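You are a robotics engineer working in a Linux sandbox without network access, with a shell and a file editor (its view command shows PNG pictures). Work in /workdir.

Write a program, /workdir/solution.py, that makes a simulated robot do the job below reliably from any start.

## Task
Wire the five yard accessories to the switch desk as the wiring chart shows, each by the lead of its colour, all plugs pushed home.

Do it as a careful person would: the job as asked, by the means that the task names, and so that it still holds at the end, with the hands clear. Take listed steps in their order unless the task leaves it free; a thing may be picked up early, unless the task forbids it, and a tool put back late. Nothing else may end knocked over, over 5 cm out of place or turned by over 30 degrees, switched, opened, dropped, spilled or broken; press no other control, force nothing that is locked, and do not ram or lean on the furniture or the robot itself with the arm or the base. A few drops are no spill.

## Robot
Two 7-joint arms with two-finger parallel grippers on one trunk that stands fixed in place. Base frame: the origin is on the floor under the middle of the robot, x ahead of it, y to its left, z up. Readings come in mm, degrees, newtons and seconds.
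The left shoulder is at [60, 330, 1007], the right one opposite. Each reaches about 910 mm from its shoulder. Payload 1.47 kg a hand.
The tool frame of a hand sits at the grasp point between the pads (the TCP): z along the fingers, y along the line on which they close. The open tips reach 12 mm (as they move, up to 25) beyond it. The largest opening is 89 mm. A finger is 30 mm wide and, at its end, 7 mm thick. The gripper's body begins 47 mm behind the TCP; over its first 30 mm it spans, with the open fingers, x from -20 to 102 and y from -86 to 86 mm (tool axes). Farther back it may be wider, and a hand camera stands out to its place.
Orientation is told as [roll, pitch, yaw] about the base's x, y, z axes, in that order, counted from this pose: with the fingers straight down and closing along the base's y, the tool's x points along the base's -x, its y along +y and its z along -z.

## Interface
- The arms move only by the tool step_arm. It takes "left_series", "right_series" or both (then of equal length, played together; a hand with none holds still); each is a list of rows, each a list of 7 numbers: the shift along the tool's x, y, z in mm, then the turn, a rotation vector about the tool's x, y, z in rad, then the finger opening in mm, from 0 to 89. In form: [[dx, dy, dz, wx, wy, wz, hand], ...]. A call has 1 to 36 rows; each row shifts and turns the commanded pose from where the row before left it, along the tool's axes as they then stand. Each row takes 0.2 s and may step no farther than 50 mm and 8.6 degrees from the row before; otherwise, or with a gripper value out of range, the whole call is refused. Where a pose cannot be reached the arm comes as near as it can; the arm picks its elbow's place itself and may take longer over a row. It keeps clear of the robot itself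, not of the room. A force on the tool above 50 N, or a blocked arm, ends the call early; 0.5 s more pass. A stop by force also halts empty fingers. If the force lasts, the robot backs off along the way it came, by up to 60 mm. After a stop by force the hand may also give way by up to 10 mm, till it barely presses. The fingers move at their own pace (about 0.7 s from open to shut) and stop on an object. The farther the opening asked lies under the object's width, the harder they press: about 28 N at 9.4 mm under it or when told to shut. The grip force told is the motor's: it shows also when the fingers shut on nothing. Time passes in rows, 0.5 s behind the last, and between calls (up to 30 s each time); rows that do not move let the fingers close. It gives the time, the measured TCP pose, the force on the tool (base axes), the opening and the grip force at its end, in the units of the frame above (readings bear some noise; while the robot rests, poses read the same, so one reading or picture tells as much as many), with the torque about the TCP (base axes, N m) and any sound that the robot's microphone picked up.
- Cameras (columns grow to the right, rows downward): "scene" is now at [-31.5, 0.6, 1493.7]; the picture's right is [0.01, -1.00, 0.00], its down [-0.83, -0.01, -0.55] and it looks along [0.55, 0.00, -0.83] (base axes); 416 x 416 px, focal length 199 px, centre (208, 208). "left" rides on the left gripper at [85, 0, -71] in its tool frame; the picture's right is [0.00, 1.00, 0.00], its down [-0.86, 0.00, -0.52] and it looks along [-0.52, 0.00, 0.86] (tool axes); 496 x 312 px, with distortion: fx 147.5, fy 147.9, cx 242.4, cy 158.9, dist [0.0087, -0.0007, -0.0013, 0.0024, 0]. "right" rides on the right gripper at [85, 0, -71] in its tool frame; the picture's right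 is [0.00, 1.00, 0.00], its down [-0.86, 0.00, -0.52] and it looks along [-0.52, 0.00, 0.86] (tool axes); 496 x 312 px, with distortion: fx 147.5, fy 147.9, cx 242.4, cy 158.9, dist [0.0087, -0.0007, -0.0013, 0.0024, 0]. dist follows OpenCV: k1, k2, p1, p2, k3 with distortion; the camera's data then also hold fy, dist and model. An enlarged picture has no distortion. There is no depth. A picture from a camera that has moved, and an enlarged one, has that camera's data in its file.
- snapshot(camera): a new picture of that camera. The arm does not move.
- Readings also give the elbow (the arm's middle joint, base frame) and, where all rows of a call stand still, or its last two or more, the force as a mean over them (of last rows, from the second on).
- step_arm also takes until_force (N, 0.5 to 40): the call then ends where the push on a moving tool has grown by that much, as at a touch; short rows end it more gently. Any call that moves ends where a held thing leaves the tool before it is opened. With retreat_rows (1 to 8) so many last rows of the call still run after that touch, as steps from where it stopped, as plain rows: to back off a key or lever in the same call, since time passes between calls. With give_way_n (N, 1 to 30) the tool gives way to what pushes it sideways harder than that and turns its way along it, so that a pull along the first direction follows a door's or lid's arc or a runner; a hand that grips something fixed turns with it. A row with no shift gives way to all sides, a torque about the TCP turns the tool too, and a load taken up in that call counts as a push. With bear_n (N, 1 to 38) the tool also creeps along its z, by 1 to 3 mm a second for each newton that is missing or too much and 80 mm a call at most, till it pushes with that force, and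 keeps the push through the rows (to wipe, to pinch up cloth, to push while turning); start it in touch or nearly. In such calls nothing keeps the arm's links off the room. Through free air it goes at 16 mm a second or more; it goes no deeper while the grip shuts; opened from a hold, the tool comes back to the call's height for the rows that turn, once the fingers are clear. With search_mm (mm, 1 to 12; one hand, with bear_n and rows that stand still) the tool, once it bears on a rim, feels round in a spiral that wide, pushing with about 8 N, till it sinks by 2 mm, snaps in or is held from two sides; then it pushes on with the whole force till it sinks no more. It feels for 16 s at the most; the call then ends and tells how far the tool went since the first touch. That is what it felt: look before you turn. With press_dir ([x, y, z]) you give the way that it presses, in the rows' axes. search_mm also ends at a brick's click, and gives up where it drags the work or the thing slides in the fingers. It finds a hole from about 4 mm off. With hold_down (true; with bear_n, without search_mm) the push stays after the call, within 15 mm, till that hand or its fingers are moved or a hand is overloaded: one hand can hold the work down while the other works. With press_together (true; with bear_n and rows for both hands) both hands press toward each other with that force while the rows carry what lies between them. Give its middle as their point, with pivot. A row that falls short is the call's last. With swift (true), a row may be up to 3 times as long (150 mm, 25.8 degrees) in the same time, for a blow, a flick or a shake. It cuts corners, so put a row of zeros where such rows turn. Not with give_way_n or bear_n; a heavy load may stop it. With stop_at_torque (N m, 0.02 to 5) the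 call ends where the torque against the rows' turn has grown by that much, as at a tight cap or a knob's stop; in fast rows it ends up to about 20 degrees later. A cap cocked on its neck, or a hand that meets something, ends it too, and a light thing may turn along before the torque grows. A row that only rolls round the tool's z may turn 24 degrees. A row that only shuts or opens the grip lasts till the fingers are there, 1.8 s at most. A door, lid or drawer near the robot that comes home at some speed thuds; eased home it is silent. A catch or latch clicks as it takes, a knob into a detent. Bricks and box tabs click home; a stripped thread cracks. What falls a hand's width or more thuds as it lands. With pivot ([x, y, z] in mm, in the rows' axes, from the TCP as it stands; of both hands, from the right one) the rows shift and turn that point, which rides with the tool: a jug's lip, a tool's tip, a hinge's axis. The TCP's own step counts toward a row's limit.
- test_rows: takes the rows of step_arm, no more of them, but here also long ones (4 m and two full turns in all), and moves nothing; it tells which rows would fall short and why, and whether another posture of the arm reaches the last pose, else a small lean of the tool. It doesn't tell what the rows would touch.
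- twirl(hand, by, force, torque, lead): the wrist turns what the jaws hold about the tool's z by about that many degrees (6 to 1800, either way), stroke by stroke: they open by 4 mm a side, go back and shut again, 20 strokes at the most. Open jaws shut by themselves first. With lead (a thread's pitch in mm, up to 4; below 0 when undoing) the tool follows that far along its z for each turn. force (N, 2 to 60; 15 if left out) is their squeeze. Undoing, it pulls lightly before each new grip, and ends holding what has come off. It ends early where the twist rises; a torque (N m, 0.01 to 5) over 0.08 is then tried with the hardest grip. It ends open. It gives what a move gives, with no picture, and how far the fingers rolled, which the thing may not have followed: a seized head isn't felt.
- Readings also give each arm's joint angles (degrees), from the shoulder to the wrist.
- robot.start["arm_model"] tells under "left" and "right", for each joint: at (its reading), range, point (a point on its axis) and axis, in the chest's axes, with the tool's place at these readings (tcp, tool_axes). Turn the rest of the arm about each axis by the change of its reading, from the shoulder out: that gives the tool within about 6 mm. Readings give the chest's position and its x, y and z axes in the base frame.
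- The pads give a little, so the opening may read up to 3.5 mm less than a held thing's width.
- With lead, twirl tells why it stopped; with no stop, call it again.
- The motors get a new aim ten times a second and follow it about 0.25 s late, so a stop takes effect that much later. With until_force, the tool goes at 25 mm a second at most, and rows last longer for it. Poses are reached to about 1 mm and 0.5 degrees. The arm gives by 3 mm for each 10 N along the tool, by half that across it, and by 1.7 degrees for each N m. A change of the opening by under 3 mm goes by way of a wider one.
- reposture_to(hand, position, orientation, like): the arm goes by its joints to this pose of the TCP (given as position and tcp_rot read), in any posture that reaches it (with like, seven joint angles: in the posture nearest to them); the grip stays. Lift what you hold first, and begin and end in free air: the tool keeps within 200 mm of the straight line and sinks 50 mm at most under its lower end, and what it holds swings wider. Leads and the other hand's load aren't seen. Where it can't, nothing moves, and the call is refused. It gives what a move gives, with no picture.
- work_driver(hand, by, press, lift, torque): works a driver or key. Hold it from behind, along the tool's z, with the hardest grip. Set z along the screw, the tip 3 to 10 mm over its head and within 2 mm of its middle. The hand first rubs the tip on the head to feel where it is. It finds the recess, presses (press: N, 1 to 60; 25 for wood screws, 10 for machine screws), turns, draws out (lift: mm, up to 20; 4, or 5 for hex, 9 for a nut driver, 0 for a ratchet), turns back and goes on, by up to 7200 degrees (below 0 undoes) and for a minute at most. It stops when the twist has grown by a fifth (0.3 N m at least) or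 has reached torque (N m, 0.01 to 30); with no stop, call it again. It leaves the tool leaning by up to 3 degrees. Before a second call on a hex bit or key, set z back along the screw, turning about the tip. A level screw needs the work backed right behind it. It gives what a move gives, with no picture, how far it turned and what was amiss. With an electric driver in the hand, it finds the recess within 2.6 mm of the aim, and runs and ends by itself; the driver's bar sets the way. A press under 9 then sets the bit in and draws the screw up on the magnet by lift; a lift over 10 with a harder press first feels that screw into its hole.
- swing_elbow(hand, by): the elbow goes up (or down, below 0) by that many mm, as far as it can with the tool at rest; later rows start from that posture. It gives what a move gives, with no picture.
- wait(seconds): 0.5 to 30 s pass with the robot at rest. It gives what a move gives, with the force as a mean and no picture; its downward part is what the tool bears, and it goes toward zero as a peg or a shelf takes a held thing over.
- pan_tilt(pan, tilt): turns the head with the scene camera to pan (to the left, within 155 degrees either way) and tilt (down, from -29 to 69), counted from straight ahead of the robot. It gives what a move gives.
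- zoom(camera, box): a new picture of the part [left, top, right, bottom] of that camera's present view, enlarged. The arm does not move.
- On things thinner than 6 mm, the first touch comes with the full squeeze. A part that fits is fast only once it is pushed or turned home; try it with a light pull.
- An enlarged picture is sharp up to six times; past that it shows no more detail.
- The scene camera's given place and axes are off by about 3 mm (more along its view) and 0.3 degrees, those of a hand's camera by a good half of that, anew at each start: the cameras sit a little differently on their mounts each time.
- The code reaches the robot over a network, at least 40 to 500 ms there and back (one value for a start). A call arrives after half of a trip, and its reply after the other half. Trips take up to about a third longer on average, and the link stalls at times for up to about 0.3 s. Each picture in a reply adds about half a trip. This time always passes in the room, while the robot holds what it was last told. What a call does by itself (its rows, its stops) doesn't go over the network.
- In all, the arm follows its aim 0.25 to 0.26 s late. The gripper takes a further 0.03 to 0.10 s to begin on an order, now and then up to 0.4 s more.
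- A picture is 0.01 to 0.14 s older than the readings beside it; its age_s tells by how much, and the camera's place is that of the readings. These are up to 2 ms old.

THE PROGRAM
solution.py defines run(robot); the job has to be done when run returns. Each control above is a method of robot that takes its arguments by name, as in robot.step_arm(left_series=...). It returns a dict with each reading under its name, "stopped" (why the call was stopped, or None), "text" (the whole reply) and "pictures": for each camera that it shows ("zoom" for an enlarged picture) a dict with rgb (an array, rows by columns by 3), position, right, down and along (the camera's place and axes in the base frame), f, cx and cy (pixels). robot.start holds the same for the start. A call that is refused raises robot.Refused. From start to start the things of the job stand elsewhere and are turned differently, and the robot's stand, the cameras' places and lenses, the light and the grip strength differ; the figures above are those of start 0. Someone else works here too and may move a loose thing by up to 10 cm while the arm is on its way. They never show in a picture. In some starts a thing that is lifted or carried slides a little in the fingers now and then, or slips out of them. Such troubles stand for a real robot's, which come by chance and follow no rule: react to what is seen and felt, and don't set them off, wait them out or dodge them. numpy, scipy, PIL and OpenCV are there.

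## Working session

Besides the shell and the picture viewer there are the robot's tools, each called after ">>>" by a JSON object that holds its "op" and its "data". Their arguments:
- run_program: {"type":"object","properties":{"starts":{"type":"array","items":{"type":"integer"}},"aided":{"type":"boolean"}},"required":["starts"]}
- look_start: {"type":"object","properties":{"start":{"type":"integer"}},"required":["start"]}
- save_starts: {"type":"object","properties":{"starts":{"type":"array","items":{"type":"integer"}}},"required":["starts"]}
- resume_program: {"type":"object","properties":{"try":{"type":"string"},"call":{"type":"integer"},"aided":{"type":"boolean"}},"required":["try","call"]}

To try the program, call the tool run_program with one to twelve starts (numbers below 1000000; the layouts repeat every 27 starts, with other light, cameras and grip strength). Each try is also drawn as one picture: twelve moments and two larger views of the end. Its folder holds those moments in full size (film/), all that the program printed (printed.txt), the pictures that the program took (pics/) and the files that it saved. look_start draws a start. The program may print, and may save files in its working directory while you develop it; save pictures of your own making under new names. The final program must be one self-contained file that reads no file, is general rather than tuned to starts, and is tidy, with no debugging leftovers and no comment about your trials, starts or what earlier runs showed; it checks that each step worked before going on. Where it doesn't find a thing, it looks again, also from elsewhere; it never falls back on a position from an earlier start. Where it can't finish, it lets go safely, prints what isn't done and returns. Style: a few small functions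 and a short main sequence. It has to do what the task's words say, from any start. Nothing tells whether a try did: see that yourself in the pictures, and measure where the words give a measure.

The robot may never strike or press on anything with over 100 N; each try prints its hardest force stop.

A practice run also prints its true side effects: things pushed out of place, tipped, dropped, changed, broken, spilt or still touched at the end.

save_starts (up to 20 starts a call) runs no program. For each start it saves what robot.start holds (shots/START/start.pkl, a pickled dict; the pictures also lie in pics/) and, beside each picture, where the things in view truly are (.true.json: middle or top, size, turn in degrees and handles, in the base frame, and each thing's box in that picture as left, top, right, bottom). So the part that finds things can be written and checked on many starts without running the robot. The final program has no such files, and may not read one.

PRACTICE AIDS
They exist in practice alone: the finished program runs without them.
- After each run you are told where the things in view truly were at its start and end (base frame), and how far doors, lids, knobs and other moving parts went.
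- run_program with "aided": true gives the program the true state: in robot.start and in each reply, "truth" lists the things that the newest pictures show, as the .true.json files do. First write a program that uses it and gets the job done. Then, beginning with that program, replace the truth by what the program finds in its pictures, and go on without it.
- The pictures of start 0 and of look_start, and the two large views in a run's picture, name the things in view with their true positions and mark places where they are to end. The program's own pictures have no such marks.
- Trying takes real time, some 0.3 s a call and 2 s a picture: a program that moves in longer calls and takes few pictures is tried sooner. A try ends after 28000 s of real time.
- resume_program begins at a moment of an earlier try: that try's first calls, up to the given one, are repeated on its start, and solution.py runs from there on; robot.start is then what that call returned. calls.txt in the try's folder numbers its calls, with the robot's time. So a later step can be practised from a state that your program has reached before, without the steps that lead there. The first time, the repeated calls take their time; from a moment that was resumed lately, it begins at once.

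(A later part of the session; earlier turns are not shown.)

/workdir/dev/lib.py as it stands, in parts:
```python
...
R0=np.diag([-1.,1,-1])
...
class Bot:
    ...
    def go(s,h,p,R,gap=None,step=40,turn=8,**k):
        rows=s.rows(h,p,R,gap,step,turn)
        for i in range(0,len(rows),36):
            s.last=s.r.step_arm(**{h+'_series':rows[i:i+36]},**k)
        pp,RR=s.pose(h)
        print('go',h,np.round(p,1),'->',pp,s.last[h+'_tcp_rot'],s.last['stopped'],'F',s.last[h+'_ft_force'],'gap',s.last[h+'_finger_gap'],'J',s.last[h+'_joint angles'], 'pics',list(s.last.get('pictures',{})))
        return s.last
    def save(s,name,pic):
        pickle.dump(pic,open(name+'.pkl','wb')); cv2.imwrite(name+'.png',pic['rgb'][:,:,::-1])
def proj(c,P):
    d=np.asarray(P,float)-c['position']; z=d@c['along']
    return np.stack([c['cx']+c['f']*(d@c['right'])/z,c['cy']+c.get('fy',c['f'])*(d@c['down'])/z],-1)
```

>>> {"op": "run_program", "data": {"starts": [0]}}

```text
start 0: the program ran to its end; ended at 11 s after 12 calls; force stops 0; side effects: none; picture: runs/003_start0/film.png
truly, at the start (base frame, mm): red lead middle [537.0, -117.0, 743.0]; red plug middle [598.0, -21.0, 746.0], turned 134.0 degrees; red plug middle [634.0, -58.0, 746.0], turned 134.0 degrees; yellow lead middle [384.0, 41.0, 743.0]; yellow plug middle [463.0, 123.0, 746.0], turned 123.0 degrees; yellow plug middle [491.0, 79.0, 746.0], turned 123.0 degrees; green lead middle [617.0, -238.0, 743.0]; green plug middle [649.0, -129.0, 746.0], turned 151.0 degrees; green plug middle [694.0, -155.0, 746.0], turned 151.0 degrees; blue lead middle [527.0, -4.0, 743.0]; blue plug middle [611.0, 73.0, 746.0], turned 119.0 degrees; blue plug middle [636.0, 27.0, 746.0], turned 119.0 degrees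; white lead middle [321.0, 93.0, 743.0]; white plug middle [369.0, 197.0, 746.0], turned 142.0 degrees; white plug middle [410.0, 165.0, 746.0], turned 142.0 degrees; door lever middle [361.0, 519.0, 1021.0], turned to -0.0 degrees (shut 0.0, open 40.0)
truly, at the end (base frame, mm): red lead middle [537.0, -117.0, 743.0]; red plug middle [598.0, -21.0, 746.0], turned 134.0 degrees; red plug middle [634.0, -58.0, 746.0], turned 134.0 degrees; yellow lead middle [384.0, 41.0, 743.0]; yellow plug middle [463.0, 123.0, 746.0], turned 123.0 degrees; yellow plug middle [491.0, 79.0, 746.0], turned 123.0 degrees; green lead middle [617.0, -238.0, 743.0]; green plug middle [649.0, -129.0, 746.0], turned 151.0 degrees; green plug middle [694.0, -155.0, 746.0], turned 151.0 degrees; blue lead middle [527.0, -4.0, 743.0]; blue plug middle [611.0, 73.0, 746.0], turned 119.0 degrees; blue plug middle [636.0, 27.0, 746.0], turned 119.0 degrees; white lead middle [321.0, 93.0, 743.0]; white plug middle [369.0, 197.0, 746.0], turned 142.0 degrees; white plug middle [410.0, 165.0, 746.0], turned 142.0 degrees; door lever middle [361.0, 519.0, 1021.0], turned to -0.0 degrees (shut 0.0, open 40.0)
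truly, parts that move: door lever turns from 0 (shut) to 40 (open) degrees: -0 at the start, -0 to -0 on the way, -0 at the end
ce: 0.1
left_joint angles: [51.1, -64.3, -21.2, 134.8, -19.9, 106.9, -144.4]
left_elbow: [-77.5, 530.4, 1179.6]
right_position: [349.5, -400.1, 1099.0]
right_tcp_rot: [0.0, 0.0, 0.0]
right_ft_force: [-1.2, 0.1, -0.3]
right_ft_torque: [0.0, -0.03, 0.02]
right_finger_gap: 89.0
right_grasp_force: 0.1
right_joint angles: [45.1, -47.7, -35.2, 124.5, -25.4, 96.7, -163.5]
right_elbow: [-49.3, -484.6, 1235.2]
chest position: [-0.0, -0.1, 1007.0]
chest axes: [[1.0, 0.0, 0.0], [0.0, 1.0, 0.0], [0.0, 0.0, 1.0]]
head pan, tilt: [14.9, 45.0] []
3.47 times; it has an f, cx and cy of its own
{'position': array([ -23.4,   20.9, 1509. ]), 'right': array([ 0.2573, -0.9663,  0.    ]), 'down': array([-0.6835, -0.182 , -0.7069]), 'along': array([ 0.6831,  0.1819, -0.7074]), 'f': 689.5, 'cx': 235.7, 'cy': 346.7, 'age_s': 0.042, 'rgb': (416, 416, 3)}
5.94 times; it has an f, cx and cy of its own
{'position': array([ -23.4,   20.9, 1509. ]), 'right': array([ 0.2573, -0.9663,  0.    ]), 'down': array([-0.6835, -0.182 , -0.7069]), 'along': array([ 0.6831,  0.1819, -0.7074]), 'f': 1182.0, 'cx': 219.9, 'cy': 154.5, 'age_s': 0.026, 'rgb': (416, 416, 3)}
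5.94 times; it has an f, cx and cy of its own
{'position': array([ -23.4,   20.9, 1509. ]), 'right': array([ 0.2573, -0.9663,  0.    ]), 'down': array([-0.6835, -0.182 , -0.7069]), 'along': array([ 0.6831,  0.1819, -0.7074]), 'f': 1182.0, 'cx': 416.0, 'cy': 53.5, 'age_s': 0.043, 'rgb': (416, 416, 3)}
5.94 times; it has an f, cx and cy of its own
{'position': array([ -23.4,   20.9, 1509. ]), 'right': array([ 0.2573, -0.9663,  0.    ]), 'down': array([-0.6835, -0.182 , -0.7069]), 'along': array([ 0.6831,  0.1819, -0.7074]), 'f': 1182.0, 'cx': 17.8, 'cy': 231.8, 'age_s': 0.017, 'rgb': (416, 416, 3)}
2.60 times; it has an f, cx and cy of its own
{'position': array([ -23.4,   20.9, 1509. ]), 'right': array([ 0.2573, -0.9663,  0.    ]), 'down': array([-0.6835, -0.182 , -0.7069]), 'along': array([ 0.6831,  0.1819, -0.7074]), 'f': 517.1, 'cx': 158.6, 'cy': 140.4, 'age_s': 0.024, 'rgb': (416, 416, 3)}
go left [520 130 950] -> [521.2 128.5 949.5] [0.1, -0.1, 44.8] None F [-1.0, -0.3, 0.2] gap 88.9 J [56.4, 8.7, -34.5, 111.0, 5.5, 61.9, -115.6] pics []
1.95 times; it has an f, cx and cy of its own
{'position': array([ 460. ,   68.8, 1019. ]), 'right': array([-0.7054,  0.7089,  0.001 ]), 'down': array([0.607 , 0.6033, 0.5172]), 'along': array([ 0.366 ,  0.3654, -0.8558]), 'f': 288.3, 'cx': 243.6, 'cy': 114.4, 'age_s': 0.018, 'rgb': (312, 496, 3)}
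```

```bash
cd /workdir; ls runs/003_start0 runs/003_start0/*/; cd runs/003_start0; cat calls.txt; python3 -c "
import cv2,numpy as np,glob
f=lambda n: cv2.imread(glob.glob('**/'+n+'.png',recursive=True)[0])
m=np.vstack([np.hstack([f(n) for n in r]) for r in (['scene','chart','all'],['l','desk','r'])])
cv2.imwrite('../../dev/m.png',cv2.resize(m,None,fx=1.4,fy=1.4,interpolation=cv2.INTER_CUBIC))
cv2.imwrite('../../dev/m2.png',cv2.resize(np.vstack([f('h1'),f('h1z')]),None,fx=2,fy=2,interpolation=cv2.INTER_CUBIC))
"
```

```text
runs/003_start0:
all.pkl
all.png
calls.txt
chart.pkl
chart.png
desk.pkl
desk.png
film
film.png
h1.pkl
h1.png
h1z.pkl
h1z.png
l.pkl
l.png
pics
printed.txt
r.pkl
r.png
scene.pkl
scene.png
solution.py

runs/003_start0/film/:
00_0s.png
01_0s.png
02_5s.png
03_5s.png
04_5s.png
05_5s.png
06_7s.png
07_7s.png
08_7s.png
09_7s.png
10_11s.png
11_11s.png

runs/003_start0/pics/:
000_left.json
000_left.png
000_right.json
000_right.png
000_scene.json
000_scene.png
005_scene.json
005_scene.png
006_zoom.json
006_zoom.png
007_zoom.json
007_zoom.png
008_zoom.json
008_zoom.png
009_zoom.json
009_zoom.png
010_zoom.json
010_zoom.png
012_left.json
012_left.png
013_zoom.json
013_zoom.png
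1 2.5 s step_arm
2 5.3 s step_arm
3 6.6 s pan_tilt
4 6.7 s snapshot
5 6.8 s zoom
6 7.0 s zoom
7 7.1 s zoom
8 7.2 s zoom
9 7.4 s zoom
10 10.8 s step_arm
11 10.9 s snapshot
12 11.0 s zoom
```

View /workdir/dev/m.png

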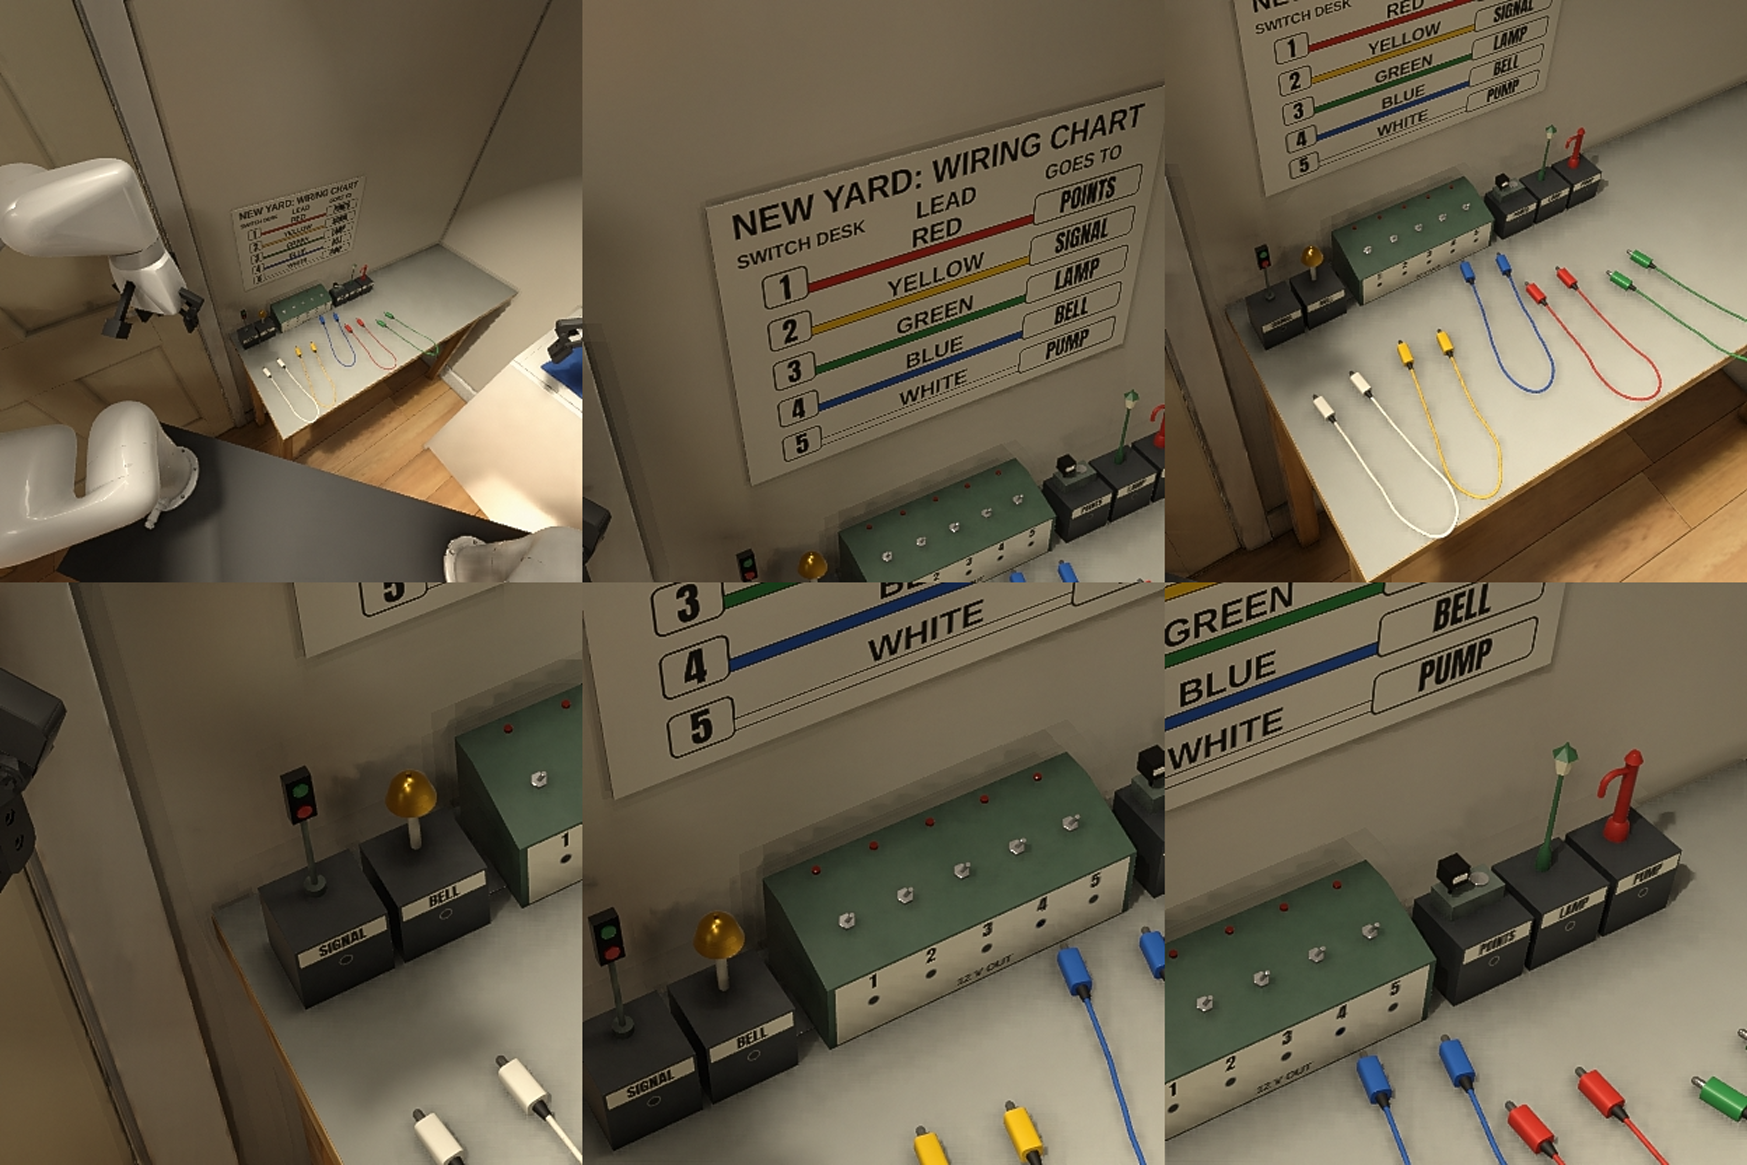

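View /workdir/dev/m2.png

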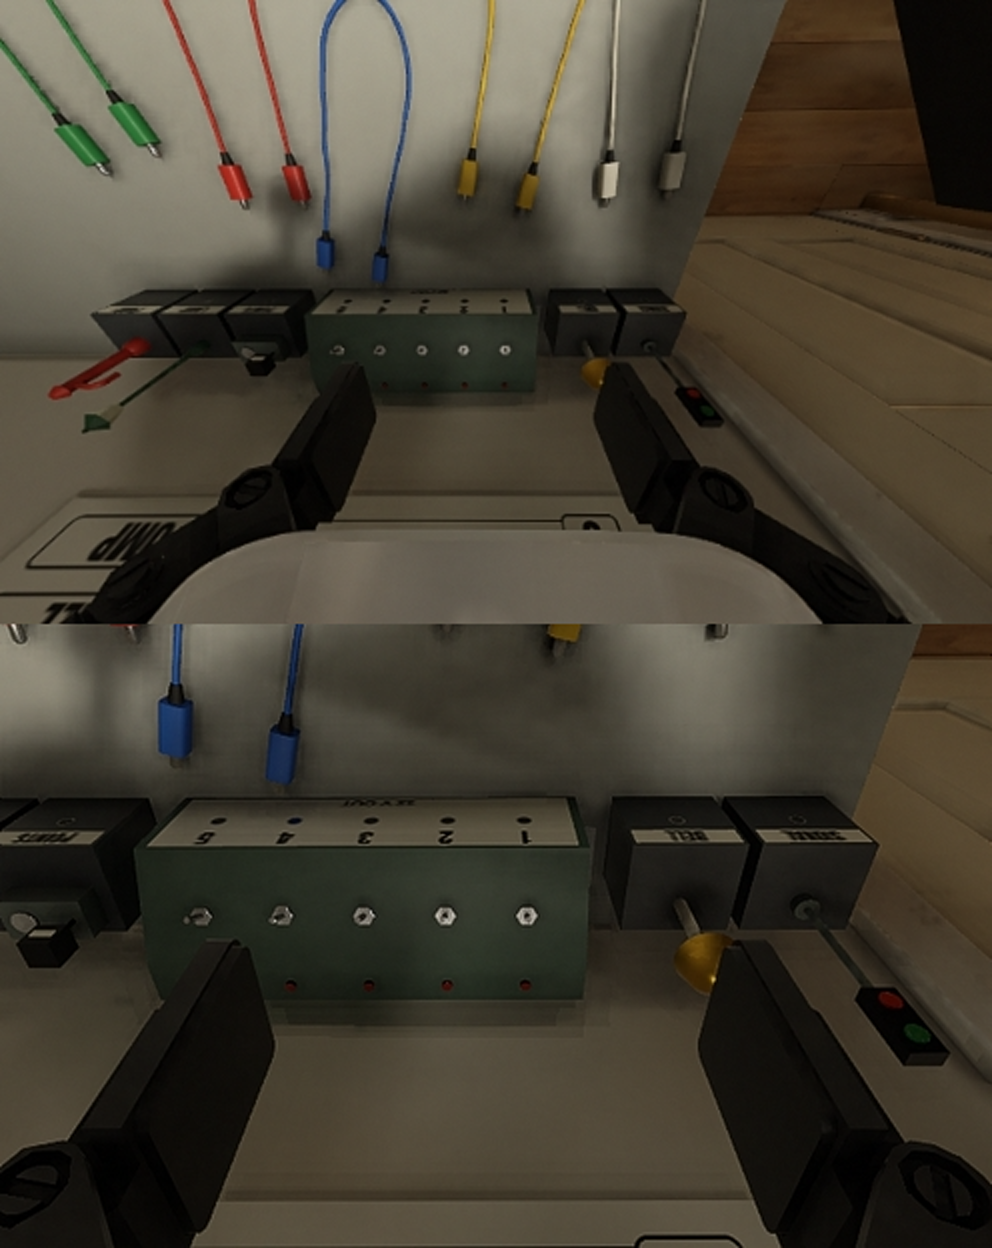

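View /workdir/runs/003_start0/film.png

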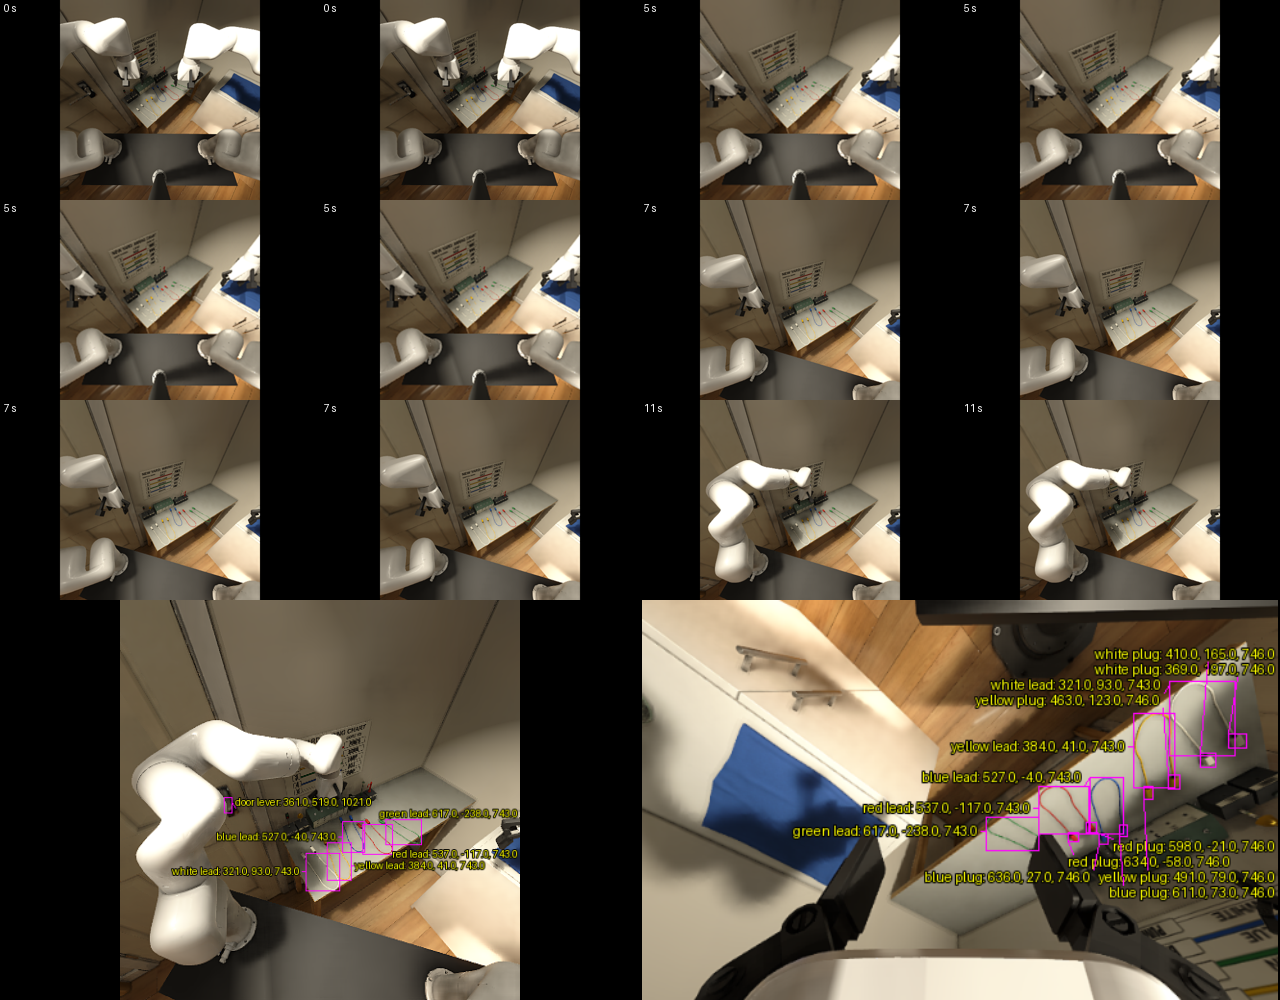

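```bash
cd /workdir; cat dev/lib.py > solution.py; cat >> solution.py <<'E'
def run(robot):
    b=Bot(robot)
    b.go('left',[230,330,1100],R0)
    b.go('right',[300,-400,1100],R0)
    r=robot.pan_tilt(pan=10,tilt=45)
    c=robot.snapshot(camera='scene')['pictures']['scene']; b.save('scene',c)
    for n,P,w in [('chart',[690,250,960],.3),('desk',[620,170,770],.32),('all',[560,80,750],.48)]:
        u,v=proj(c,P); w*=c['f']
        r=robot.zoom(camera='scene',box=[int(u-w),int(v-w),int(u+w),int(v+w)])
        z=r['pictures']['zoom']; b.save(n,z)
E
```

```text
(no output)
```

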